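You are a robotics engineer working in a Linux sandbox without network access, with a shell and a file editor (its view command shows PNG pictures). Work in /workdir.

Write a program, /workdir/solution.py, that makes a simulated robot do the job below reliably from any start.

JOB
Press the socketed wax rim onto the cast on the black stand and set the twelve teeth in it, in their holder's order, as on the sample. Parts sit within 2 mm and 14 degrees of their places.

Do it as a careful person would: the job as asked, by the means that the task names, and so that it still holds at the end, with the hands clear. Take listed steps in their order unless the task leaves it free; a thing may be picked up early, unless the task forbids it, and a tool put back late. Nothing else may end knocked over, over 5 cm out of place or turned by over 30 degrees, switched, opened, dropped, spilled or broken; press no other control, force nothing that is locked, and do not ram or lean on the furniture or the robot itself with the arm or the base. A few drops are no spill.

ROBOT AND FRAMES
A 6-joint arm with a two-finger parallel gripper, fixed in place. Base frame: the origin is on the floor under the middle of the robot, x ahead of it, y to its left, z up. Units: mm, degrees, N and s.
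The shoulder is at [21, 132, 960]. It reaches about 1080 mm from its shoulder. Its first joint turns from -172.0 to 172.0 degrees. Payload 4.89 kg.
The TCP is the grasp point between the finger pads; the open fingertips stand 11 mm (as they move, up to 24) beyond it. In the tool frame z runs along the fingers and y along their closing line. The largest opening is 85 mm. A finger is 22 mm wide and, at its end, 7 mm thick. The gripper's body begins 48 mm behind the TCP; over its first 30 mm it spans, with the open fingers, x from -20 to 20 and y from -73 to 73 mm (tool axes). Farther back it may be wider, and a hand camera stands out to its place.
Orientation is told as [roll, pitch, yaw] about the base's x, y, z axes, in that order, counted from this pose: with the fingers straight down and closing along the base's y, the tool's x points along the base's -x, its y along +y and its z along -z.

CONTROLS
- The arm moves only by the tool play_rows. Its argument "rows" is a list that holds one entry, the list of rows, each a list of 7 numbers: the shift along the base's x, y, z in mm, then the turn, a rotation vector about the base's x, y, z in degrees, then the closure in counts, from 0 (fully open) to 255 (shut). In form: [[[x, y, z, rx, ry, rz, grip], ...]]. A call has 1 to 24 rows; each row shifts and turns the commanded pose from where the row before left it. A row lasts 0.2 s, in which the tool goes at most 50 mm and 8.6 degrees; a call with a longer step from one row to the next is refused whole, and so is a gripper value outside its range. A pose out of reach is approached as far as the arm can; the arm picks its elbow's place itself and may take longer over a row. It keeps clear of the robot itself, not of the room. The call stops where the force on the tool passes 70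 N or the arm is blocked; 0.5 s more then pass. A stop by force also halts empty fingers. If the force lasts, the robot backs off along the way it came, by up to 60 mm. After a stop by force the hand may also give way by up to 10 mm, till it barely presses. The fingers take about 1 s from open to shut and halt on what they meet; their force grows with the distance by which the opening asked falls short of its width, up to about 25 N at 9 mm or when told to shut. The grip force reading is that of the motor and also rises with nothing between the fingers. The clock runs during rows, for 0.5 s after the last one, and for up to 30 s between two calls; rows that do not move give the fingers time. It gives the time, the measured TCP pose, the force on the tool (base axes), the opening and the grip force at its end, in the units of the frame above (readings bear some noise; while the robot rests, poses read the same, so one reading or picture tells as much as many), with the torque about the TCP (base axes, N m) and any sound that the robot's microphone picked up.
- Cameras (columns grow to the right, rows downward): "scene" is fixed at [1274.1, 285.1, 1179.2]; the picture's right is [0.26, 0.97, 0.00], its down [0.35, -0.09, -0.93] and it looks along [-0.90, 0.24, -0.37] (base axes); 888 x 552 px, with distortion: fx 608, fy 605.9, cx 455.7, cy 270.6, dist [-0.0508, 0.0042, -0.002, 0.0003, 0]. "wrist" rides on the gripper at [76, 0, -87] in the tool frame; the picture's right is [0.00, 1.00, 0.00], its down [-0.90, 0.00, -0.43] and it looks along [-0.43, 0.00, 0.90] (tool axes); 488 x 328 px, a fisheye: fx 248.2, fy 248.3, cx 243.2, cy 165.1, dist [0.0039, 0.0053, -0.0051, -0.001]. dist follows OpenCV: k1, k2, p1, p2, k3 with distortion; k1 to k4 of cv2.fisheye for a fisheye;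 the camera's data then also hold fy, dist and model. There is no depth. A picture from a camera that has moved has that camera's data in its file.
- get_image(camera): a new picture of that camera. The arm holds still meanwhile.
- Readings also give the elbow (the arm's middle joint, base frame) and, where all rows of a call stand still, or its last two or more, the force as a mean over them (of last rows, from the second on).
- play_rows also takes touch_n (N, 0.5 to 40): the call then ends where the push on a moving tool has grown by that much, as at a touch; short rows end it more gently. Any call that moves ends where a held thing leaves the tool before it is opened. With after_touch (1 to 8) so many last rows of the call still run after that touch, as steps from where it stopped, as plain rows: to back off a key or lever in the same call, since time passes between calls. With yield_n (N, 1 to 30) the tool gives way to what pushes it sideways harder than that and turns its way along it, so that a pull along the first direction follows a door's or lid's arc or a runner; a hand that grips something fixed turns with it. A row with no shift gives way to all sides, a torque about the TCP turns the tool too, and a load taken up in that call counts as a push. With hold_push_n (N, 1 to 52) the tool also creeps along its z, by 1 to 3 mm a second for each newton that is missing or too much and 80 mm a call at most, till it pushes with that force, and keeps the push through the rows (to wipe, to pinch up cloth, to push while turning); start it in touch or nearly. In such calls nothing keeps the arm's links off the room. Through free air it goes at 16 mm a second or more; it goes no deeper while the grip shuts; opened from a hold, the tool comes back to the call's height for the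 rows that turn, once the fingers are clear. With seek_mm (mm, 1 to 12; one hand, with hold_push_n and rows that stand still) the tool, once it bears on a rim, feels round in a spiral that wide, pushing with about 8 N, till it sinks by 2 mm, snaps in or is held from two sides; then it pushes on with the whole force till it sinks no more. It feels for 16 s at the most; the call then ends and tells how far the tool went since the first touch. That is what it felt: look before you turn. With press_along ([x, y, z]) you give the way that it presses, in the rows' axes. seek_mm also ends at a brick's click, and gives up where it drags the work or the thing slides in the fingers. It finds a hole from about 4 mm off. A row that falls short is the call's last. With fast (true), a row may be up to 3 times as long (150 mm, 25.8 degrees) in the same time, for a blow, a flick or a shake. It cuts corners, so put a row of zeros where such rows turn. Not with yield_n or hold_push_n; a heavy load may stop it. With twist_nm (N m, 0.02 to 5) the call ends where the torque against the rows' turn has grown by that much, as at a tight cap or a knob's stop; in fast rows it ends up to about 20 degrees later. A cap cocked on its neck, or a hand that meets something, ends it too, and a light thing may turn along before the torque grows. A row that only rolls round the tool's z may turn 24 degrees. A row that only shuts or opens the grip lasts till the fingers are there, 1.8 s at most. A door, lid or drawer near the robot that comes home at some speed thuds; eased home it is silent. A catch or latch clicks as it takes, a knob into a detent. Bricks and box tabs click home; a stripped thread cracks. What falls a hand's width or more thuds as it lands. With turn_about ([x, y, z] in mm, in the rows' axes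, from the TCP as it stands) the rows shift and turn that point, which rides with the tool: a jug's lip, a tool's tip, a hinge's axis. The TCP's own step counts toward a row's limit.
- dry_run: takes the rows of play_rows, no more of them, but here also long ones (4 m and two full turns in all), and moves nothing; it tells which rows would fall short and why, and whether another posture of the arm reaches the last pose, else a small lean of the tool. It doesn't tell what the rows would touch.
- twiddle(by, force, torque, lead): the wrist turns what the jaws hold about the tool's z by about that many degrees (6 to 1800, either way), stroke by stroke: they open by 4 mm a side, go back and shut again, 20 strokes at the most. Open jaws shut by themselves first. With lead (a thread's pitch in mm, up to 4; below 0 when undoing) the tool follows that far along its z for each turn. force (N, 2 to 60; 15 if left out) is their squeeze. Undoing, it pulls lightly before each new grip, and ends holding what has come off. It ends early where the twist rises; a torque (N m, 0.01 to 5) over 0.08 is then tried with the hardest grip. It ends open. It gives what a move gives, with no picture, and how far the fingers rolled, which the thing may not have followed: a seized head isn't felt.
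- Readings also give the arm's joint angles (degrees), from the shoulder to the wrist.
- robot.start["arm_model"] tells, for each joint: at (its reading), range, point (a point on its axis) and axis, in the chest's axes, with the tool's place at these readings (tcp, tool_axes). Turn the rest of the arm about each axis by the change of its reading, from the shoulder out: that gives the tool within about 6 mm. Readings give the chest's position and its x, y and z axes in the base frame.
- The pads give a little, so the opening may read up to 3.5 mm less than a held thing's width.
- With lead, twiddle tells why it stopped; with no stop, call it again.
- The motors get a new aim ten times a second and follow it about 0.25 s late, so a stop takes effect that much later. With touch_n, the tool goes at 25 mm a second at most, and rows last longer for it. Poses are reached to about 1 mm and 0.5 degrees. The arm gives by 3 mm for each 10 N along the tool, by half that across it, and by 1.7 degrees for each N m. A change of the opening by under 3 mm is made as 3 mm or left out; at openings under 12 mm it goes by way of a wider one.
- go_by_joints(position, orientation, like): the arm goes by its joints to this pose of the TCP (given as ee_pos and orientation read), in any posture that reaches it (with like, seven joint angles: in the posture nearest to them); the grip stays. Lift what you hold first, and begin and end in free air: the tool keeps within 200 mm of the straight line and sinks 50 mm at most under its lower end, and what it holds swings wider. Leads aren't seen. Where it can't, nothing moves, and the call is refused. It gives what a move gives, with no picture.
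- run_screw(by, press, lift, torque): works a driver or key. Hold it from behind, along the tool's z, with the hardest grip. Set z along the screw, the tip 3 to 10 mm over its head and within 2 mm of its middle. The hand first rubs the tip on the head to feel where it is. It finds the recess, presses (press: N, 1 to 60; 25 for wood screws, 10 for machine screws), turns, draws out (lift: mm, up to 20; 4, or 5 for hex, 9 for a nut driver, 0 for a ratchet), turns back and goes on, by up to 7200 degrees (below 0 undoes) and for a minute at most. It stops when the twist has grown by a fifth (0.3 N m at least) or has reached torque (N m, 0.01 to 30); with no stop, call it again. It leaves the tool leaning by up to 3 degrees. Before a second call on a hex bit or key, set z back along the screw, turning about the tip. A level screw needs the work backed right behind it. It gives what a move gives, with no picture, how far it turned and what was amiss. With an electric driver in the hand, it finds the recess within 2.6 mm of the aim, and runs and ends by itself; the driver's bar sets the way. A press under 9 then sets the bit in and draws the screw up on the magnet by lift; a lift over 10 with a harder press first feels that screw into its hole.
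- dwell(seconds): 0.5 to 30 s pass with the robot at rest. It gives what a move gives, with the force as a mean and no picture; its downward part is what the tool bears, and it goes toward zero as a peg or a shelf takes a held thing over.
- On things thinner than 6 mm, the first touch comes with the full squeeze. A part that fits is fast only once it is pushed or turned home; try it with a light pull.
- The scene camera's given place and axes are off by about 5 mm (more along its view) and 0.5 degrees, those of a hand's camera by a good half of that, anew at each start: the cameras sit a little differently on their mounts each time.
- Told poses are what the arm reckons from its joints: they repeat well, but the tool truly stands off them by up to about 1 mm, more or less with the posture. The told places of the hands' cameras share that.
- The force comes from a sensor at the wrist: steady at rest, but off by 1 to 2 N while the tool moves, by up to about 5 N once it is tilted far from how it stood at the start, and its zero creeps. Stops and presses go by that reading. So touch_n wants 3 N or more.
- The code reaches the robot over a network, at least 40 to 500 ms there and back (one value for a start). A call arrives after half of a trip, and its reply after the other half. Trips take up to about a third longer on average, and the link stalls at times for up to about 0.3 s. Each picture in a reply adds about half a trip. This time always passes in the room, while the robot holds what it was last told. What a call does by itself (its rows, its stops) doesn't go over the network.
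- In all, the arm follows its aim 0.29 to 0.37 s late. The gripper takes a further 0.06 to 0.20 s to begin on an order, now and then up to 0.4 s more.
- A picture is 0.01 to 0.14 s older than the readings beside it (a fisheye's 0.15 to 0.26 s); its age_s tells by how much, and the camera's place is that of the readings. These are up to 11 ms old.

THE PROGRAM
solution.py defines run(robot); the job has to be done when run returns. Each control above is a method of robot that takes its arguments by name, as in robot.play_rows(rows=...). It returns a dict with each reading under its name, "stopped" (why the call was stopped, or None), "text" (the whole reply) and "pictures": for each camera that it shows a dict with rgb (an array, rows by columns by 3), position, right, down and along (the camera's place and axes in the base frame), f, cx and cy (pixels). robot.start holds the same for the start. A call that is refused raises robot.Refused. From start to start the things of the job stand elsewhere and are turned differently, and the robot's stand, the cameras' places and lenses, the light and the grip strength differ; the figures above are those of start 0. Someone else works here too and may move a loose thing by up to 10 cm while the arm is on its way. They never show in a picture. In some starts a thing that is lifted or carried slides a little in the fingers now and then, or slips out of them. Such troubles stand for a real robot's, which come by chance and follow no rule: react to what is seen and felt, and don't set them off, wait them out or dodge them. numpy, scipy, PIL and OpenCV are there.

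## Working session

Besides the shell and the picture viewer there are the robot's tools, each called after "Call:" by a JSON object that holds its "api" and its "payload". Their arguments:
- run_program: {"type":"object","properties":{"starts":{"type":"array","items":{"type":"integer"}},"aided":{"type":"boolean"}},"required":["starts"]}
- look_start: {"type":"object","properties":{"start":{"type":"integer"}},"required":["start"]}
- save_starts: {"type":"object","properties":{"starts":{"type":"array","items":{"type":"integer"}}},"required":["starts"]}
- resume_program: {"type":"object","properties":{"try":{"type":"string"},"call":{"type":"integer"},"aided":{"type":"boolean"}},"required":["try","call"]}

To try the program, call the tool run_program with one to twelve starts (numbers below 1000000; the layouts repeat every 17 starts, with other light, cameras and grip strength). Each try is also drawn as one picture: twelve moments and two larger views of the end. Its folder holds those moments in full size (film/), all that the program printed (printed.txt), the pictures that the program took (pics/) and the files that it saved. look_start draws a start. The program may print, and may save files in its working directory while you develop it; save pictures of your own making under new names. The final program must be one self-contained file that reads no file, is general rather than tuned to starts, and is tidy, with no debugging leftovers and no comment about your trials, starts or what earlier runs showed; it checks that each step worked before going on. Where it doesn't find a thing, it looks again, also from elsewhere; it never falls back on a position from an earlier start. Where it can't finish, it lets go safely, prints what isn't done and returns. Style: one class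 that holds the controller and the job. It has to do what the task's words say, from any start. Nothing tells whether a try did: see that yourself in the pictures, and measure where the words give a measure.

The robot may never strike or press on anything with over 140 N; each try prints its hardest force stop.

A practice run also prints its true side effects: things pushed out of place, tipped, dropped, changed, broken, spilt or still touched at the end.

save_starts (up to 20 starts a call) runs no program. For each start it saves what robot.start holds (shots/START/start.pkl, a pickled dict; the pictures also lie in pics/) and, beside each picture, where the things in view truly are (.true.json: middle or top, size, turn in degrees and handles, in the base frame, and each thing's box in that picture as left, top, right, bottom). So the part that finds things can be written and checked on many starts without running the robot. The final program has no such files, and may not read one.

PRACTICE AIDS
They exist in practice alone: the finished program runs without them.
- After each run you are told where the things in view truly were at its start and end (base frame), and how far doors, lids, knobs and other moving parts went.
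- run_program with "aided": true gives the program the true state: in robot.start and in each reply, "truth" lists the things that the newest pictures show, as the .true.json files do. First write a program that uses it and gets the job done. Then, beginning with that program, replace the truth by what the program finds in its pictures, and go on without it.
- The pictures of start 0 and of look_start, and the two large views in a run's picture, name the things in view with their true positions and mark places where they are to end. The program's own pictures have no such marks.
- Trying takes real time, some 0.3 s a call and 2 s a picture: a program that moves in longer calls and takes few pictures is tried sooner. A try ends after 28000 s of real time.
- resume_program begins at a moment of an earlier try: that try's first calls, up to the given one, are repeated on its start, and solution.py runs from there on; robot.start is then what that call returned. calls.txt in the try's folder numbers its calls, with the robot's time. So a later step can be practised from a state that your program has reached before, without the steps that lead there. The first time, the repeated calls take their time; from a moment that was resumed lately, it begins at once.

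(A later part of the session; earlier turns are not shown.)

```bash
cd /workdir/dev && wc -l main.py && sed -n 1,420p main.py
```

```text
1560 main.py
"""Press a socketed wax rim onto its cast and set the twelve teeth in it.

Poses are 4 x 4 matrices in the base frame, in mm and degrees. Things are
measured by fitting their outlines to pictures of the wrist camera, and all
motions are checked against a height map of the bench.
"""
from collections import Counter
from functools import lru_cache
from itertools import combinations, product
from types import SimpleNamespace

import cv2
import numpy as np
from numpy.linalg import inv, norm
from scipy.spatial.transform import Rotation

BENCH_HEIGHT = 780.0   # first guess, measured once the cast is found
TIP = 24.3             # nearly shut fingertips beyond the TCP
OPEN = 85.0
MAP = 600              # half the side of the height map, one cell a mm
FRONT = -222           # the bench's front edge in the map
TALLEST = 78           # the stand with the rim and the teeth
MARGINS = (1, 2, 5)    # sideways room tried when a pose is planned
UP = np.array([0.0, 0.0, 1.0])

# Rim: origin on its top face, the front of the arch toward -y.
RIM_HEIGHT = 15.7
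SEAT_HEIGHT = 65.5
SOCKET_DEPTH = 4.8
HALF_ARCH = [  # kind, x, y, direction of the arch, length, width
    ("molar", 23.45, 12.10, 79.8, 7.7, 6.6),
    ("premolar", 21.41, 3.03, 74.4, 4.3, 6.4),
    ("premolar", 19.06, -4.20, 69.0, 4.3, 6.4),
    ("canine", 15.68, -11.47, 61.0, 4.5, 5.4),
    ("narrow incisor", 11.22, -17.93, 48.4, 4.1, 3.5),
    ("wide incisor", 4.68, -23.04, 24.3, 5.8, 4.2),
]
SOCKETS = HALF_ARCH + [(k, -x, y, -a, l, w) for k, x, y, a, l, w in HALF_ARCH[::-1]]
NUMBERS = (16, 15, 14, 13, 12, 11, 21, 22, 23, 24, 25, 26)

# Teeth: origin under the peg, x along the arch. Each has the half sizes of
# its peg, then heights, half lengths and half widths of rings of its crown.
TEETH = {
    "molar": ((3.7, 3.1),
              (5.3, 6.3, 7.7, 9.1, 10.2, 11.3, 12.2, 13.2),
              (3.9, 4.64, 4.99, 5.24, 5.23, 5.08, 4.5, 3.4),
              (4.26, 4.84, 5.21, 5.42, 5.3, 5.16, 4.5, 3.4)),
    "premolar": ((2.05, 3.03),
                 (5.2, 6.0, 6.8, 8.6, 10.1, 11.5, 12.6, 13.7),
                 (2.5, 2.9, 3.19, 3.5, 3.52, 3.47, 2.8, 1.5),
                 (3.7, 4.05, 4.31, 4.6, 4.63, 4.4, 3.8, 3.0)),
    "canine": ((2.19, 2.57),
               (5.4, 6.9, 9.0, 11.1, 12.8, 14.5, 15.7, 16.3),
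               (2.81, 3.55, 3.91, 3.81, 3.41, 2.24, 1.0, 0.3),
               (3.06, 3.74, 3.98, 3.59, 2.92, 1.94, 0.9, 0.3)),
    "narrow incisor": ((1.97, 1.66),
                       (5.1, 6.5, 8.2, 10.0, 11.5, 12.9, 14.0, 14.5),
                       (2.25, 2.8, 3.14, 3.29, 3.32, 3.28, 3.1, 2.6),
                       (1.98, 2.89, 2.8, 2.41, 1.97, 1.45, 0.85, 0.4)),
    "wide incisor": ((2.76, 2.0),
                     (5.2, 6.7, 8.7, 10.7, 12.5, 14.1, 15.3, 15.9),
                     (3.11, 3.63, 4.07, 4.25, 4.32, 4.3, 4.03, 3.5),
                     (2.54, 3.26, 3.09, 2.66, 2.18, 1.59, 1.02, 0.4)),
}

# Pitch and roll of a tooth that stands or lies, and of one that leans or is upside down.
RESTING = ((0, 0), (80, 0), (0, 80))
LEANING = ((30, 0), (0, 25), (55, 0), (0, 50), (115, 0), (0, 110), (45, 90), (180, 0))

# Holder: its base and its red strip.
HOLDER = [np.array(list(product(*sizes)), float)
          for sizes in (((-134, 134), (-27, 19), (0, 8)), ((-126, 126), (-9.5, 9.5), (8, 13)))]

# Ways to look at a thing, best first: the tool's lean, the elevation, the distance.
CLOSE = ((42, 45, 75), (40, 48, 100), (25, 60, 125), (0, 80, 165))
ASLANT = ((35, 46, 95), (25, 56, 125), (0, 80, 175))
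OVERHEAD = ((0, 82, 140), (0, 82, 175), (15, 68, 160))

# How far a fit may move a thing: spreads of its shift and of its turn.
FREE = (3, 3, 3, 10, 10, 10)
LEVEL = (5, 5, 5, 0.05, 0.05, 10)
SLIDING = (3, 3, 0.02, 0.05, 0.05, 4)


# ---------------------------------------------------------------- geometry

def frame(at=(0, 0, 0), yaw=0, pitch=0, roll=0):
    pose = np.eye(4)
    pose[:3, :3] = Rotation.from_euler("xyz", (roll, pitch, yaw), degrees=True).as_matrix()
    pose[:3, 3] = at
    return pose


def moved(pose, shift=(0, 0, 0), turn=None, about=None):
    """The pose turned (rotation vector) about a point, then shifted."""
    new = pose.copy()
    if turn is not None:
        about = pose[:3, 3] if about is None else about
        matrix = Rotation.from_rotvec(turn, degrees=True).as_matrix()
        new[:3, :3] = matrix @ pose[:3, :3]
        new[:3, 3] = about + matrix @ (pose[:3, 3] - about)
    new[:3, 3] += shift
    return new


def place(pose, points):
    return np.asarray(points, float) @ pose[:3, :3].T + pose[:3, 3]


def turn_between(a, b):
    return Rotation.from_matrix(b[:3, :3] @ a[:3, :3].T).as_rotvec(degrees=True)


def swing(a, b):
    """The shortest turn that takes direction a to direction b."""
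    axis = np.cross(a, b)
    return unit(axis) * np.degrees(np.arctan2(norm(axis), a @ b))


def unit(vectors):
    return vectors / (norm(vectors, axis=-1, keepdims=True) + 1e-12)


def heading(vector):
    return np.degrees(np.arctan2(vector[1], vector[0]))


def wrap(angle):
    return (angle + 180) % 360 - 180


def tilt(pose):
    return norm(swing(UP, pose[:3, 2]))


def tooth_angle(a, b):
    """The angle between two poses of a tooth, whose front is like its back."""
    return min(norm(turn_between(a, b)), norm(turn_between(a @ HALF_TURN, b)))


DOWN = frame(pitch=180)
HALF_TURN = frame(yaw=180)


# ------------------------------------------------------------------ shapes

def arch(angles):
    """Points on the middle line of the rim's wall, and outward normals."""
    sin, cos = np.sin(angles), np.cos(angles)
    return (np.c_[25.41 * sin, 34.62 - 58.62 * cos, 0 * sin],
            unit(np.c_[sin / 25.41, -cos / 58.62, 0 * sin]))


def socket_pose(index):
    """A seated tooth in the rim's frame; x points to the tooth set before."""
    _, x, y, direction, _, _ = SOCKETS[index]
    return frame((x, y, -SOCKET_DEPTH), direction)


def ring(z, a, b, power=2.0):
    angles = np.linspace(0, 2 * np.pi, 32, endpoint=False)
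    cos, sin = np.cos(angles), np.sin(angles)
    radius = (abs(cos) ** power + abs(sin) ** power) ** (-1 / power)
    return np.c_[a * cos * radius, b * sin * radius, z + 0 * cos]


@lru_cache(None)
def rim_edges():
    """Points on the edges of the rim's top face, and normals off the face."""
    line, out = arch(np.linspace(-1.3, 1.3, 53))
    points, normals = [line + 5.9 * out, line - 5.9 * out], [out, -out]
    cap = ring(0, 1, 1)[:17]
    for side in (1, -1):
        points.append((24.6 * side, 20.4, 0) + 5.85 * cap)
        normals.append(cap)
    sides = np.array([(1, 0, 0), (0, 1, 0), (-1, 0, 0), (0, -1, 0)])
    for (_, x, y, direction, length, width), share in product(SOCKETS, (-0.5, 0, 0.5)):
        pose = frame((x, y, 0), direction)
        square = sides + share * np.roll(sides, 1, axis=0)
        points.append(place(pose, square * (length / 2, width / 2, 0)))
        normals.append(-sides @ pose[:3, :3].T)
    return np.vstack(points), np.vstack(normals)


@lru_cache(None)
def solids(kind):
    """The corners of the convex parts of a thing."""
    if kind == "rim":
        top = rim_edges()[0]
        return [np.vstack([top, top * 1.08 - RIM_HEIGHT * UP])]
    if kind == "cast":
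        half = [(24.78, 28.33), (32.85, 19.83), (32.71, 1.88), (18.82, -24.87), (0, -30.26)]
        block = np.array([(s * x, y, z) for x, y in half for s in (1, -1) for z in (36, 48.8)])
        line, out = arch(np.linspace(-1.2, 1.2, 17))
        ridge = np.stack([line + (0, 0.3, 49.8) + 6.8 * (np.cos(a) * out + np.sin(a) * UP)
                          for a in np.linspace(0, np.pi, 9)], axis=1)
        return [block] + [ridge[i:i + 3].reshape(-1, 3) for i in range(0, 16, 2)]
    (a, b), *rings = TEETH[kind]
    peg = np.vstack([ring(0, a - 0.7, b - 0.7, 7), ring(1, a, b, 7),
                     ring(rings[0][0] + 0.3, a + 0.05, b + 0.05, 7)])
    return [peg, np.vstack([ring(*sizes, 2.9) for sizes in zip(*rings)])]


@lru_cache(None)
def corners(kind):
    return np.vstack(solids(kind))


def outermost(points, direction):
    """Where a flat pad that comes from a direction meets a set of points."""
    return np.average(points, axis=0, weights=np.exp((points - points.mean(0)) @ direction / 0.1))


def box(x, y, z, step):
    """Points over the faces of a box."""
    ticks = [np.linspace(a, b, int(np.ceil((b - a) / step)) + 1) for a, b in (x, y, z)]
    grid = np.stack(np.meshgrid(*ticks), -1).reshape(-1, 3)
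    return grid[((grid == grid[0]) | (grid == grid[-1])).any(1)]


@lru_cache(None)
def fingers(opening):
    """The parts of both fingers in the tool's frame."""
    tip = np.interp(opening, (0, 20, 52, 75, 85), (TIP, TIP, 21, 15, 11))
    y = opening / 2
    parts = [box((-11, 11), (y, y + 7.5), (tip - 38, tip), 2.8),
             box((-8, 8), (y + 7.5, y + 13.5), (tip - 40, tip - 6), 4),
             box((-15, 15), (y, y + 35), (tip - 66, tip - 40), 8)]
    return parts + [part * (1, -1, 1) for part in parts]


@lru_cache(None)
def hand(opening):
    """Points on the fingers, the gripper's body, the camera and the wrist."""
    return np.vstack(fingers(opening) + [
        box((-21, 21), (-76, 76), (-100, -42), 12),
        box((-56, 43), (-43, 43), (-125, -82), 12),
        box((60, 103), (-16, 16), (-122, -84), 9),
        box((-46, 46), (-46, 46), (-300, -125), 24)])


# ---------------------------------------------------------------- pictures

def sample(image, pixels, how=cv2.INTER_LINEAR):
    return cv2.remap(image, pixels.astype(np.float32), None, how,
                     borderMode=cv2.BORDER_REPLICATE)


def disc(radius):
    return cv2.getStructuringElement(cv2.MORPH_ELLIPSE, (2 * radius + 1,) * 2)


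def fill(image, pixels, value):
    """Paint the convex hull of the pixels."""
    hull = cv2.convexHull(np.round(16 * pixels).astype(np.int32))
    cv2.fillConvexPoly(image, hull, value, shift=4)


def patches(mask, least, most):
    """The pixels (column, row) of each connected patch within these sizes."""
    _, labels, stats, _ = cv2.connectedComponentsWithStats(mask.astype(np.uint8))
    return [np.argwhere(labels[y:y + h, x:x + w] == i)[:, ::-1] + (x, y)
            for i, (x, y, w, h, area) in enumerate(stats) if i and least <= area <= most]


def silhouette(parts, step):
    """Sample the outline of the union of convex sets of pixels.

    Gives for each sample the two corners that it lies between, how far
    along it lies, and its outward normal.
    """
    found, sides, first = [], [], 0
    for pixels in parts:
        a = cv2.convexHull(pixels.astype(np.float32), returnPoints=False)[:, 0]
        b = np.roll(a, -1)
        run = pixels[b] - pixels[a]
        normal = unit(run[:, ::-1] * (1, -1))
        ends = np.r_[0, np.cumsum(norm(run, axis=1))]
        along = np.arange(step / 2, ends[-1], step)
        k = np.searchsorted(ends, along) - 1
        share = ((along - ends[k]) / (ends[k + 1] - ends[k]))[:, None]
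        found.append((pixels[a[k]] + share * run[k],
                      a[k] + first, b[k] + first, share, normal[k]))
        sides.append((normal, (normal * pixels[a]).sum(1)))
        first += len(pixels)
    kept = []
    for i, (pixels, *columns) in enumerate(found):
        outside = np.ones(len(pixels), bool)
        for normal, offset in sides[:i] + sides[i + 1:]:
            outside &= (pixels @ normal.T - offset).max(1) > 0
        kept.append([column[outside] for column in columns])
    return [np.concatenate(column) for column in zip(*kept)]


def find_edges(image, pixels, normals, reach):
    """How far along each normal the image falls most steeply, and a weight."""
    steps = np.arange(-reach - 1, reach + 1.01, 0.25)
    profile = sample(image, pixels[:, None] + normals[:, None] * steps[:, None],
                     cv2.INTER_CUBIC)
    fall = profile[:, :-6] - profile[:, 6:]
    k = np.argmax(fall[:, 1:-1], axis=1) + 1
    before, peak, after = (fall[np.arange(len(k)), k + d] for d in (-1, 0, 1))
    fine = (before - after) / np.minimum(before - 2 * peak + after, -1e-6) / 8
    real = (peak >= before) & (peak >= after) & (peak > 4)
    return steps[k + 3] + np.clip(fine, -0.25, 0.25), real * np.clip(peak / 18, 0, 1)


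def best_shift(outlines, reach):
    """The shift that puts outlines on the most contrast, and that contrast."""
    if not reach or not outlines:
        return np.zeros(2), 0
    ticks = np.arange(-reach, reach + 1)
    shifts = np.stack(np.meshgrid(ticks, ticks), -1).reshape(-1, 1, 2)
    fall = np.hstack([sample(image, pixels + shifts - 1.5 * normals)
                      - sample(image, pixels + shifts + 1.5 * normals)
                      for image, _, pixels, normals in outlines])
    score = np.clip(fall, -30, 30).mean(1) - 0.1 * norm(shifts[:, 0], axis=1)
    return shifts[np.argmax(score), 0], score.max()


class DentureSetter:
    """The arm's controller, the perception and the job."""

    def __init__(self, robot):
        self.robot = robot
        self.state = robot.start
        self.opening = OPEN
        self.snapped = False
        self.base = np.add(self.state["chest position"], self.state["arm_model"]["point"][0])
        picture = self.state["pictures"]["wrist"]
        self.focal = np.array([picture["f"], picture["fy"]])
        self.centre = np.array([picture["cx"], picture["cy"]])
        self.lens = np.r_[np.asarray(picture["dist"])[::-1], 1]
        camera = frame(picture["position"])
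        camera[:3, :3] = Rotation.from_matrix(
            np.c_[picture["right"], picture["down"], picture["along"]]).as_matrix()
        self.eye = inv(self.tool) @ camera
        self.white = None
        self.bench = frame((0, 0, BENCH_HEIGHT))
        self.ground = np.full((2 * MAP, 2 * MAP), 120, np.float32)
        self.maps = [self.ground]
        self.holder = self.cast = self.rim = None
        self.held = self.hold = None
        self.calibrated = self.sure = self.rim_laid = self.rim_fast = False
        self.loose = []
        self.seated = {}
        self.unchecked = set()
        self.failed_grips = []

    # ------------------------------------------------------------ the arm

    @property
    def tool(self):
        return frame(self.state["ee_pos"], *self.state["orientation"][::-1]) @ DOWN

    def posture(self, pose):
        """The arm's spare reach, first and last joint and inner wrist joint."""
        wrist = pose[:3, 3] - 242 * pose[:3, 2] - self.base
        first = np.arctan2(wrist[1], wrist[0]) - np.arcsin(133.3 / max(norm(wrist[:2]), 134))
        out = np.array([np.cos(first), np.sin(first), 0])
        link = unit(out * pose[2, 2] - UP * (out @ pose[:3, 2]))
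        joint = wrist + 100 * link
        return SimpleNamespace(spare=814 - np.hypot(joint @ out, joint[2]),
                               first=np.degrees(first), last=-heading(link @ pose[:3, :3]),
                               joint=joint + self.base)

    def reaches(self, pose, lift=0):
        arm = self.posture(moved(pose, lift * UP))
        limit = 171 if pose[2, 2] < -0.97 else 160
        around = arm.joint + ring(0, 45, 45)
        return (arm.spare > 0 and abs(arm.last) < limit
                and self.above(around, self.maps[-1]).min() > 62)

    def between(self, a, b, step):
        """Poses from a to b, turning the way that the last joint allows."""
        leans = [swing(-UP, pose[:3, 2]) for pose in (a, b)]
        yaws = [heading(-moved(pose, turn=-lean)[:3, 0]) for pose, lean in zip((a, b), leans)]
        arm_a, arm_b = self.posture(a), self.posture(b)
        spin = arm_b.first - arm_b.last - arm_a.first + arm_a.last
        spin += wrap(yaws[1] - yaws[0] - spin)
        shift, lean = b[:3, 3] - a[:3, 3], leans[1] - leans[0]
        angle = np.hypot(spin, norm(lean)) + 0.4 * min(abs(spin), norm(lean))
        count = int(max(norm(shift) / step, angle / 8.3)) + 1
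        return [moved(frame(a[:3, 3] + t * shift, yaws[0] + t * spin) @ DOWN,
                      turn=leans[0] + t * lean) for t in np.linspace(0, 1, count + 1)]

    def drawn_in(self, pose):
        """The pose, shifted toward the robot as far as its reach demands."""
        inward = unit((self.base - pose[:3, 3]) * (1, 1, 0))
        for _ in range(3):
            pose = moved(pose, inward * max(0, -1 - self.posture(pose).spare))
        return pose

    def row(self, shift=(0, 0, 0), turn=(0, 0, 0)):
        closure = int(np.clip(round(255 - 3 * self.opening), 0, 255))
        return [*map(float, shift), *map(float, turn), closure]

    def rows(self, poses):
        poses = poses[:1] + [self.drawn_in(pose) for pose in poses[1:]]
        return [self.row(q[:3, 3] - p[:3, 3], turn_between(p, q))
                for p, q in zip(poses, poses[1:])] + [self.row()]

    def play(self, rows, **options):
        """Run the rows; False if something stopped them."""
        for i in range(0, len(rows), 24):
            self.state = self.robot.play_rows(rows=[rows[i:i + 24]], **options)
            self.snapped |= any(line.startswith("heard") and "snap" in line
                                for line in self.state["text"].splitlines())
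            if self.held:
                thing = self.held
                thing.pose = self.tool @ self.hold
                if self.state["finger_force"] < 3:
                    self.let_go()
                    raise RuntimeError(f"the {thing.kind} slipped out of the fingers")
            if self.state["stopped"]:
                return False
        return True

    def glide(self, goal, step=20, **options):
        return self.play(self.rows(self.between(self.tool, goal, step)), **options)
```

```bash
cd /workdir/dev && sed -n 420,900p main.py
```

```text
        return self.play(self.rows(self.between(self.tool, goal, step)), **options)

    def trim(self, goal):
        """Take out what the arm's coarse steps have left of a move."""
        for _ in range(3):
            if (abs(goal[:3, 3] - self.tool[:3, 3]).max() < 0.7
                    and norm(turn_between(self.tool, goal)) < 1):
                return
            self.glide(goal, touch_n=4)

    def rise(self, height):
        goal = moved(self.tool, height * UP)
        if not self.glide(goal, 6):
            self.glide(goal, 6)

    def feel_down(self, depth, step=1.0):
        """Go straight down; True if something was touched."""
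        count = int(depth / step) + 1
        rows = [self.row(-depth / count * UP)] * count
        return not self.play(rows + [self.row()], touch_n=3)

    def jaws(self, opening):
        self.opening = opening
        self.play([self.row()])

    def route(self, goal, opening):
        """Level poses from over the tool to over the goal.

        The empty hand keeps over anything that may have been moved. What is
        held goes round tall things if it can, so that it has not far to fall.
        """
        way = (goal[:3, 3] - self.tool[:3, 3]) * (1, 1, 0)
        length, aside = norm(way) + 1, np.cross(unit(way), UP)
        heights = np.maximum(cv2.dilate(self.maps[-1], np.ones((15, 15))),
                             5 if self.held else TALLEST if length > 60 else 15)
        options = []
        for bulge in (0, 40, -40, 80, -80, 120, -120) if self.held and length > 60 else (0,):
            line = self.between(self.tool, goal, 12 * length / (length + 2 * abs(bulge)))
            poses = [moved(pose, bulge * np.sin(phase) * aside)
                     for pose, phase in zip(line, np.linspace(0, np.pi, len(line)))]
            if not bulge or all(self.reaches(pose) and self.cells(pose[:3, 3])[1] > MAP + FRONT + 45
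                                for pose in poses):
                level = 12 + max(pose[2, 3] - self.room(pose, width, heights)
                                 for pose in poses for width in {self.opening, opening})
                options.append((level + abs(bulge) / 4, level, poses))
        _, level, poses = min(options, key=lambda option: option[0])
        return [self.drawn_in(moved(pose, max(0, level - pose[2, 3]) * UP))
                for pose in (poses if self.held else self.between(self.tool, goal, 40))]

    def travel(self, goal, opening=OPEN):
        """Go up, over everything on the way, and gently down to the goal."""
        goal = self.drawn_in(goal)
        opening = self.opening if self.held else opening
        for _ in range(3):
            poses = self.route(goal, opening)
            rows = self.rows(self.between(self.tool, poses[0], 12 if self.held else 25))
            self.opening = opening
            self.play(rows + self.rows(poses))
            if norm(self.state["ft_force"]) > 15:
                break
            end = poses[-1]
            if norm(end[:3, 3] - self.tool[:3, 3]) < 10 and norm(turn_between(self.tool, end)) < 3:
                if end[2, 3] > goal[2, 3] + 1:
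                    self.glide(goal, touch_n=5)
                if norm(goal[:3, 3] - self.tool[:3, 3]) < 3:
                    return
                break
        raise RuntimeError("the arm did not get to its goal")

    # --------------------------------------------------------- the camera

    def look(self):
        """Take a picture, and work out its colour channels."""
        rgb = self.robot.get_image(camera="wrist")["pictures"]["wrist"]["rgb"]
        return self.develop(np.asarray(rgb, np.float32), self.tool, self.state["grip_width"])

    def develop(self, rgb, pose, opening):
        middle = rgb[90:200:2, 120:370:2].reshape(-1, 3)
        light = middle.mean(1)
        grey = (np.ptp(middle, axis=1) < 0.35 * light) & (light > 15) & (light < 190)
        white = np.median(middle[grey] / light[grey, None], axis=0) if grey.any() else np.ones(3)
        balance = white if self.white is None else self.white
        rgb = np.minimum(rgb / balance, 255 / balance.max()).astype(np.float32)
        r, g, b = cv2.split(rgb)
        view = SimpleNamespace(pose=pose, opening=round(opening), white=white,
                               rim=0.6 * r + 0.4 * g, cast=2 * (g - r),
                               tooth=(r + g + b) / 3 + 2.5 * (np.minimum(r, g) - b))
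        r, g, b = cv2.split(cv2.GaussianBlur(rgb, (0, 0), 0.8))
        view.light = (r + g + b) / 3 + 10
        view.glare = np.minimum(r, g) > 225 / balance.max()
        view.yellow = (np.minimum(r, g) - b) / view.light
        view.red = (r - g) / view.light
        view.warm = np.maximum(view.red, view.yellow)
        bright = view.light > 1.7 * (np.median(light) + 10)
        view.teal = bright * (np.minimum(g, b) - r - 0.5 * abs(g - b)) / view.light
        view.colour = np.maximum(np.ptp([r, g, b], axis=0) / view.light, bright)
        return view

    def project(self, view, points):
        q = place(inv(view.pose @ self.eye), points)
        radius = norm(q[..., :2], axis=-1, keepdims=True) + 1e-9
        angle = np.minimum(np.arctan2(radius, q[..., 2:]), 1.4)
        return q[..., :2] / radius * angle * np.polyval(self.lens, angle ** 2) * self.focal \
            + self.centre

    def rays(self, view, pixels):
        """The camera's place and the directions in which it sees the pixels."""
        camera = view.pose @ self.eye
        flat = (pixels - self.centre) / self.focal
        angle = radius = norm(flat, axis=-1, keepdims=True) + 1e-9
        for _ in range(3):
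            angle = radius / np.polyval(self.lens, np.minimum(angle, 1.4) ** 2)
        local = np.concatenate([flat / radius * np.sin(angle), np.cos(angle)], -1)
        return camera[:3, 3], local @ camera[:3, :3].T

    def aim(self, point, yaw, lean, elevation, distance):
        """The tool pose, camera side leaning down, that looks at a point."""
        pose = frame(point, yaw, -lean) @ DOWN
        sight = frame(yaw=yaw, pitch=elevation)[:3, 0]
        return moved(pose, -distance * sight - pose[:3, :3] @ self.eye[:3, 3])

    def hidden(self, view, things=()):
        """A mask of the picture's border, the fingers and the given things."""
        mask = np.ones(view.light.shape, np.uint8)
        cv2.circle(mask, tuple(int(c) for c in self.centre), int(1.03 * self.focal[0]), 0, -1)
        mask[[0, 1, -2, -1]] = mask[:, [0, 1, -2, -1]] = 1
        for thing in filter(None, things):
            pose = view.pose @ self.hold if thing is self.held else thing.pose
            fill(mask, self.project(view, place(pose, corners(thing.kind))), 1)
        mask = cv2.dilate(mask, disc(2))
        for part in fingers(view.opening + 3):
            fill(mask, self.project(view, place(view.pose, part)), 1)
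        return mask

    def set_teeth(self, rim):
        """The teeth that are in their sockets, given the rim's pose."""
        return [SimpleNamespace(kind=SOCKETS[index][0], pose=rim.pose @ seat)
                for index, seat in self.seated.items()]

    def outline(self, kind, pose, view):
        """Points of a thing's outline, their pixels and their normals."""
        if kind == "rim":
            points, out = rim_edges()
            pixels = self.project(view, place(pose, points))
            along = self.project(view, place(pose, points + 0.1 * np.cross(out, UP))) - pixels
            return place(pose, points), pixels, unit(along[:, ::-1] * (1, -1))
        if kind == "crowns":
            parts = [place(pose @ seat, solids(SOCKETS[index][0])[1])
                     for index, seat in self.seated.items()]
        else:
            parts = [place(pose, part) for part in solids(kind)]
        a, b, share, normals = silhouette([self.project(view, part) for part in parts],
                                          4 if kind == "cast" else 1.5)
        points = np.vstack(parts)
        points = points[a] * (1 - share) + points[b] * share
        return points, self.project(view, points), normals

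    def visible(self, thing, view):
        """The unhidden outlines of a thing, each with the channel that shows it.

        The rim is also known by the crowns of the teeth in it.
        """
        held = [] if self.held is thing else [self.held]
        teeth = self.set_teeth(thing if thing.kind == "rim" else self.rim)
        parts = [(thing.kind, held + teeth, 0)]
        if thing.kind == "rim" and teeth:
            parts.append(("crowns", held, thing.pose[2, 3] + 2))
        elif thing.kind in TEETH and self.rim_fast and self.middle(thing)[2] > self.rim.pose[2, 3]:
            parts = [(thing.kind, held + teeth, self.rim.pose[2, 3] + 0.8)]
        outlines = []
        for kind, others, lowest in parts:
            points, pixels, normals = self.outline(kind, thing.pose, view)
            covered = sample(self.hidden(view, others), pixels[None], cv2.INTER_NEAREST)[0]
            seen = (covered == 0) & (points[:, 2] > lowest)
            if seen.sum() >= 8:
                outlines.append((getattr(view, kind, view.tooth),
                                 points[seen], pixels[seen], normals[seen]))
        return outlines

    def matches(self, thing, view, reach, jump):
        """Match the visible outline of a thing to the picture.

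        Gives the outline's points, the normals of the planes of sight through
        their edges (scaled to pixels a mm), their misses and their weights.
        """
        outlines = self.visible(thing, view)
        shift = best_shift(outlines, jump)[0]
        found = []
        for image, points, pixels, normals in outlines:
            miss, weight = find_edges(image, pixels + shift, normals, reach)
            origin, sight = self.rays(view, pixels)
            along = self.rays(view, pixels + normals[:, ::-1] * (1, -1))[1]
            across = self.rays(view, pixels + normals)[1]
            planes = unit(np.cross(sight, along))
            planes /= ((planes * across).sum(1) * norm(points - origin, axis=1))[:, None]
            found.append((points, planes, miss + normals @ shift, weight))
        return [np.concatenate(column) for column in zip(*found)]

    def fit(self, thing, views, spread, jump=0, axes=np.eye(3), calibrate=False):
        """Fit a thing's pose, and if asked the camera's mount, to pictures.

        The spread holds in the given axes; jump is how many pixels off the
        outline may be at first. Gives the misfit, from 0 (perfect) to 1.
        """
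        views = [SimpleNamespace(**vars(view)) for view in views]
        spreads = np.r_[spread, np.repeat((3, 0.4), 3) if calibrate else np.full(6, 1e-4), 0.1,
                        np.full(3 * len(views), 0.08 if len(views) > 1 else 1e-4)]
        total = np.zeros(len(spreads))
        misfit = 1.0
        rounds = [(3, 6, jump)] * (3 if calibrate else 1)
        for reach, scale, leap in rounds + [(3, 1.5, 0), (2, 1, 0), (2, 0.6, 0), (1.5, 0.5, 0)]:
            matrix, vector = np.diag(spreads ** -2), -total / spreads ** 2
            misses = []
            for i, view in enumerate(views):
                found = self.matches(thing, view, reach, leap)
                if not found:
                    continue
                points, planes, miss, weight = found
                miss = miss - total[12]
                camera = view.pose @ self.eye
                slopes = np.c_[
                    planes @ axes, np.radians(np.cross(points - thing.pose[:3, 3], planes)) @ axes,
                    -planes @ view.pose[:3, :3],
                    -np.radians(np.cross(points - camera[:3, 3], planes)) @ view.pose[:3, :3],
                    np.ones(len(miss)), -planes]
                weighted = slopes.T * weight / (1 + (miss / scale) ** 2) / 0.6 ** 2
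                index = np.r_[:13, 13 + 3 * i:16 + 3 * i]
                matrix[np.ix_(index, index)] += weighted @ slopes
                vector[index] += weighted @ miss
                misses.append(np.where(weight > 0.3, miss ** 2 / (miss ** 2 + 0.5), 1))
            if not misses:
                return 1.0
            step = np.linalg.solve(matrix, vector)
            total += step
            thing.pose = moved(thing.pose, axes @ step[:3], axes @ step[3:6])
            if calibrate:
                self.eye = moved(self.eye, step[6:9], step[9:12])
            for view, shift in zip(views, step[13:].reshape(-1, 3)):
                view.pose = moved(view.pose, shift)
            misfit = np.concatenate(misses).mean()
        return misfit

    def find_yaw(self, thing, view):
        """Find how the cast or the rim is turned, from a picture from above."""
        trials = [SimpleNamespace(kind=thing.kind, pose=frame(thing.pose[:3, 3], yaw))
                  for yaw in range(0, 360, 5)]
        trials.sort(key=lambda trial: -best_shift(self.visible(trial, view), 24)[1])
        thing.pose = min(trials[:8], key=lambda trial: self.fit(trial, [view], LEVEL, 24)).pose

    # ----------------------------------------------------- the height map

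    def cells(self, points):
        return place(inv(self.bench), points)[..., :2] + MAP

    def above(self, points, heights):
        """How high each point is over a height map."""
        x, y = np.clip(np.round(self.cells(points)), 0, 2 * MAP - 1).astype(int).T
        return points[..., 2] - self.bench[2, 3] - heights[y, x]

    def room(self, pose, opening, heights):
        """How far the hand, with what it holds, is above a height map."""
        points = hand(round(opening))
        if self.held:
            points = np.vstack([points, place(self.hold, corners(self.held.kind))])
        return self.above(place(pose, points), heights).min()

    def chart(self, without=None):
        """Enter the stand, the rim and the teeth in the height maps."""
        blocks = []
        if self.cast:
            blocks += [place(self.cast.pose, part)
                       for part in [ring(36, 45, 45), *solids("cast")]]
        if self.rim and self.rim is not without and self.rim is not self.held:
            line, out = arch(np.linspace(-1.42, 1.42, 25))
            for half, drop in ((5.5, 0), (8, 7)):
                wall = np.stack([line + half * out, line - half * out], axis=1) - drop * UP
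                blocks += [place(self.rim.pose, wall[i:i + 2].reshape(-1, 3)) for i in range(24)]
            blocks.append(place(self.rim.pose, line[2:-2] - 12 * UP))
        blocks += [place(tooth.pose, corners(tooth.kind) if tooth.kind else ring(17, 9, 9))
                   for tooth in self.loose + self.set_teeth(self.rim) if tooth is not without]
        heights = np.zeros_like(self.ground)
        for block in sorted(blocks, key=lambda points: points[:, 2].max()):
            fill(heights, self.cells(block), float(block[:, 2].max() - self.bench[2, 3]))
        heights = np.maximum(heights, self.ground)
        self.maps = [cv2.dilate(heights, disc(margin)) for margin in MARGINS]

    def top_view(self, views, channel, height):
        """A channel of each picture laid on a level plane; NaN where unseen."""
        x, y = np.meshgrid(*[np.arange(-MAP, MAP, 4) + 1.5] * 2)
        plane = place(self.bench, np.stack([x, y, height + 0 * x], -1))
        layers = []
        for view in views:
            pixels = cv2.resize(self.project(view, plane), None, fx=4, fy=4)
            unseen = cv2.dilate(self.hidden(view, [self.held]), disc(12)) > 0
            unseen[240:] = True
            layers.append(sample(np.where(unseen, np.float32("nan"), getattr(view, channel)),
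                                 pixels))
        return np.array(layers)

    def footprint(self, views, channel, height):
        """The least value that any picture shows for each cell of a plane."""
        return np.nan_to_num(np.fmin.reduce(self.top_view(views, channel, height)))

    def find_holder(self, views):
        """The pose of the holder's red strip, y pointing away from the robot."""
        red = self.footprint(views, "red", 13)
        for level in (0.6, 0.4, 0.25):
            for patch in patches(red > level, 2500, 8000):
                middle, size, angle = cv2.minAreaRect(patch.astype(np.float32))
                if 230 < max(size) < 290 and min(size) < 34:
                    pose = self.bench @ frame((middle[0] - MAP, middle[1] - MAP, 0),
                                              angle + 90 * (size[0] < size[1]))
                    return pose if pose[:2, 1] @ pose[:2, 3] > 0 else pose @ HALF_TURN
        return None

    def square_bench(self, views):
        """Line the map up with the bench's orange front edge."""
        points = np.argwhere(self.footprint(views, "red", 0) > 0.12)[:, ::-1] - MAP
        points = points[(points[:, 1] < -100) & (abs(points[:, 0] + 80) < 280)]
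        lines = []
        for yaw in np.arange(-30, 30, 0.25):
            offsets = np.round(points @ frame(yaw=yaw)[:2, 1]).astype(int) + 2 * MAP
            counts = np.convolve(np.bincount(offsets, minlength=4 * MAP),
                                 [-1, -1, 0, 0, 0, 1, 2, 1, 0, 0, 0, -1, -1], "same")
            lines.append((counts.max(), yaw, np.argmax(counts) - 2 * MAP))
        strength, yaw, offset = max(lines)
        if strength > 700:
            self.bench = self.bench @ frame(yaw=yaw) @ frame((0, offset - FRONT, 0))

    def blobs(self, views):
        """The cells under each bulky thing that stands out from the bench."""
        mask = (self.footprint(views, "colour", 1) > 0.12).astype(np.uint8)
        mask[:MAP + FRONT + 6] = 0
        mask = cv2.morphologyEx(mask, cv2.MORPH_CLOSE, disc(2))
        fill(mask, self.cells(place(self.holder, HOLDER[0])), 0)
        outlines = cv2.findContours(mask, cv2.RETR_EXTERNAL, cv2.CHAIN_APPROX_SIMPLE)[0]
        cv2.drawContours(mask, outlines, -1, 1, -1)
        return [patch for patch in patches(cv2.morphologyEx(mask, cv2.MORPH_OPEN, disc(10)), 400, 15000)
                if (abs(patch.mean(0) - MAP) < (280, 190)).all()]

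    def map_ground(self, views):
        """Map the holder, the sample and all that stands behind them."""
        holder = self.find_holder(views)
        if holder is None:
            raise RuntimeError("the tooth holder was not found")
        self.holder = holder
        ground = np.zeros_like(self.ground)
        ground[MAP + 70:, MAP + 25:] = ground[MAP + 70:, :MAP - 210] = ground[MAP + 110:] = 30
        ground[MAP + 240:] = ground[MAP + 60:, :MAP - 370] = 200
        for part in HOLDER:
            fill(ground, self.cells(place(holder, part)), part[:, 2].max())
        known = [self.cells(thing.pose[:3, 3]) for thing in (self.cast, self.rim) if thing]
        for patch in self.blobs(views):
            block = np.zeros_like(ground)
            if len(patch) > 4500 and patch[:, 1].mean() < MAP:
                fill(block, cv2.boxPoints(cv2.minAreaRect(patch.astype(np.float32))), 1)
                block = 3 * block + 33 * cv2.erode(block, disc(5)) + 12 * cv2.erode(block, disc(11))
            elif all(norm(patch.mean(0) - middle) > 40 for middle in known):
                fill(block, patch, 35)
            ground = np.maximum(ground, block)
        self.ground = ground

    # ----------------------------------------------------- finding things

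    def find_bench(self):
        """Look round for the tooth holder; the bench is mapped from there."""
        for radius, bearing in product((660, 560), (35, 50, 20, 70, 0)):
            self.travel(frame(yaw=bearing) @ frame((radius, 0, BENCH_HEIGHT + 310), 0, -20) @ DOWN)
            self.bench = frame((*self.tool[:2, 3], BENCH_HEIGHT))
            holder = self.find_holder([self.look()])
            if holder is not None:
                self.bench = holder
                return
        raise RuntimeError("the tooth holder was not found")

    def survey(self, shift=0):
        """Take pictures of the whole work place from above."""
        yaw = heading(self.bench[:3, 1])
        views = []
        for x, y in ((-210, -70), (-210, -210), (-20, -210), (170, -210), (190, -70),
                     (60, -50), (-70, -30)):
            spot = place(self.bench, (x - shift, y + shift, 0))
            self.travel(self.aim(spot, yaw, 0, 90, 250))
            views.append(self.look())
        self.white = np.median([view.white for view in views], axis=0)
        return views

    def lone_spot(self, mask):
        """How well a mask shows a lone thing of the rim's size, and where."""
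        mask = mask.astype(np.float32)
        score = cv2.blur(mask, (52, 52)) - 1.5 * cv2.blur(mask, (100, 100))
        score = cv2.GaussianBlur(score, (0, 0), 6)
        score[self.ground > 35] = score[:MAP + FRONT] = score[MAP + 130:] = 0
        _, best, _, (x, y) = cv2.minMaxLoc(score)
        return best, self.bench @ frame((x - MAP, y - MAP, 0))

    def spot_cast(self, views):
        """The cast is teal, though glare may whiten most of it."""
        layers = self.top_view(views, "teal", 49)
        votes = (layers > 0.025).sum(0)
        teal = ((votes > 1) & (2 * votes >= np.isfinite(layers).sum(0))).astype(np.uint8)
        score, pose = self.lone_spot(cv2.morphologyEx(teal, cv2.MORPH_CLOSE, disc(14))
                                     * (self.footprint(views, "colour", 49) > 0.08))
        if score < 0.12:
            raise RuntimeError("the cast was not found")
        return SimpleNamespace(kind="cast", pose=pose)

    def spot_rim(self, views):
        """Look for the rim on the bench and on the stand, the likelier first."""
        for height in sorted((RIM_HEIGHT, SEAT_HEIGHT), reverse=self.rim_laid):
            pink = (self.top_view(views, "red", height - 5) > 0.25).sum(0) > 1
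            pink = cv2.dilate(pink.astype(np.uint8), disc(4))
            score, pose = self.lone_spot(pink * (self.footprint(views, "warm", height - 5) > 0.12))
            if score > (0.15 if self.rim_fast else 0.22):
                return SimpleNamespace(kind="rim", pose=moved(pose, height * UP))
        raise RuntimeError("the wax rim was not found")

    def ivory(self, view):
        """A mask of the pixels that may show a tooth."""
        relief = cv2.morphologyEx(view.tooth, cv2.MORPH_TOPHAT, np.ones((61, 61), np.uint8))
        gaudy = cv2.dilate(cv2.erode((view.yellow > 0.42).astype(np.uint8), disc(1)), disc(3))
        return (((view.yellow > 0.075) | view.glare) & (view.yellow < 0.38) & (gaudy == 0)
                & (abs(view.red - 0.07) < 0.16) & (relief > 0.45 * view.tooth) & (relief > 50)
                & (self.hidden(view, [self.held, *self.set_teeth(self.rim)]) == 0))

    def spot_teeth(self, views):
        """Renew the list of loose teeth from ivory specks whose rays meet."""
        origins, sights, owners = [], [], []
        for i, view in enumerate(views):
            for patch in patches(self.ivory(view), 6, 450):
                if np.ptp(patch, axis=0).max() < 30:
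                    origin, sight = self.rays(view, patch.mean(0))
                    origins.append(origin)
                    sights.append(sight)
                    owners.append(i)
        if not owners:
            self.loose = []
            return
        origins, sights, owners = np.array(origins), np.array(sights), np.array(owners)
        across = np.eye(3) - sights[:, :, None] * sights[:, None]

        def meet(rays):
            return np.linalg.solve(across[rays].sum(0) + 1e-9 * np.eye(3),
                                   np.einsum("nij,nj->i", across[rays], origins[rays]))

        meetings = []
        for pair in combinations(range(len(owners)), 2):
            point = meet(list(pair))
            if abs(point[2] - self.bench[2, 3] - 40) < 45 and self.on_bench(point):
                miss = norm(np.einsum("nij,nj->ni", across, point - origins), axis=1)
                rays = np.flatnonzero(miss < 3.5)
                meetings.append((np.sum(miss[rays] - 7), rays))
        free, teeth = np.ones(len(owners), bool), []
        for _, rays in sorted(meetings, key=lambda meeting: meeting[0]):
            rays = rays[free[rays]]
            if len(set(owners[rays])) < 2:
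                continue
            free[rays] = False
            point = meet(rays)
            if self.on_bench(point) and all(norm(point - self.middle(t)) > 8 for t in teeth):
                known = [tooth for tooth in self.loose if norm(point - self.middle(tooth)) < 4]
                teeth.append(known[0] if known else self.speck(point))
        self.loose = teeth

    def on_bench(self, point):
        """Could this be the middle of a tooth on the bench, holder or stand?"""
        if norm(point[:2] - self.cast.pose[:2, 3]) < 46:
            return 0 < point[2] - self.bench[2, 3] < 80
        x, y = self.cells(point) - MAP
        heights = self.above(point + ring(0, 5, 5), self.ground)
        return (y > FRONT + 3 and x < 300 and point[2] - self.bench[2, 3] < 27
                and (abs(heights - 6) < 8).any())

    @staticmethod
    def speck(point):
        """What may be a tooth, and has yet to be inspected."""
        return SimpleNamespace(kind=None, pose=frame(point - 8 * UP))

    @staticmethod
    def middle(tooth):
        return place(tooth.pose, 8 * UP)
```

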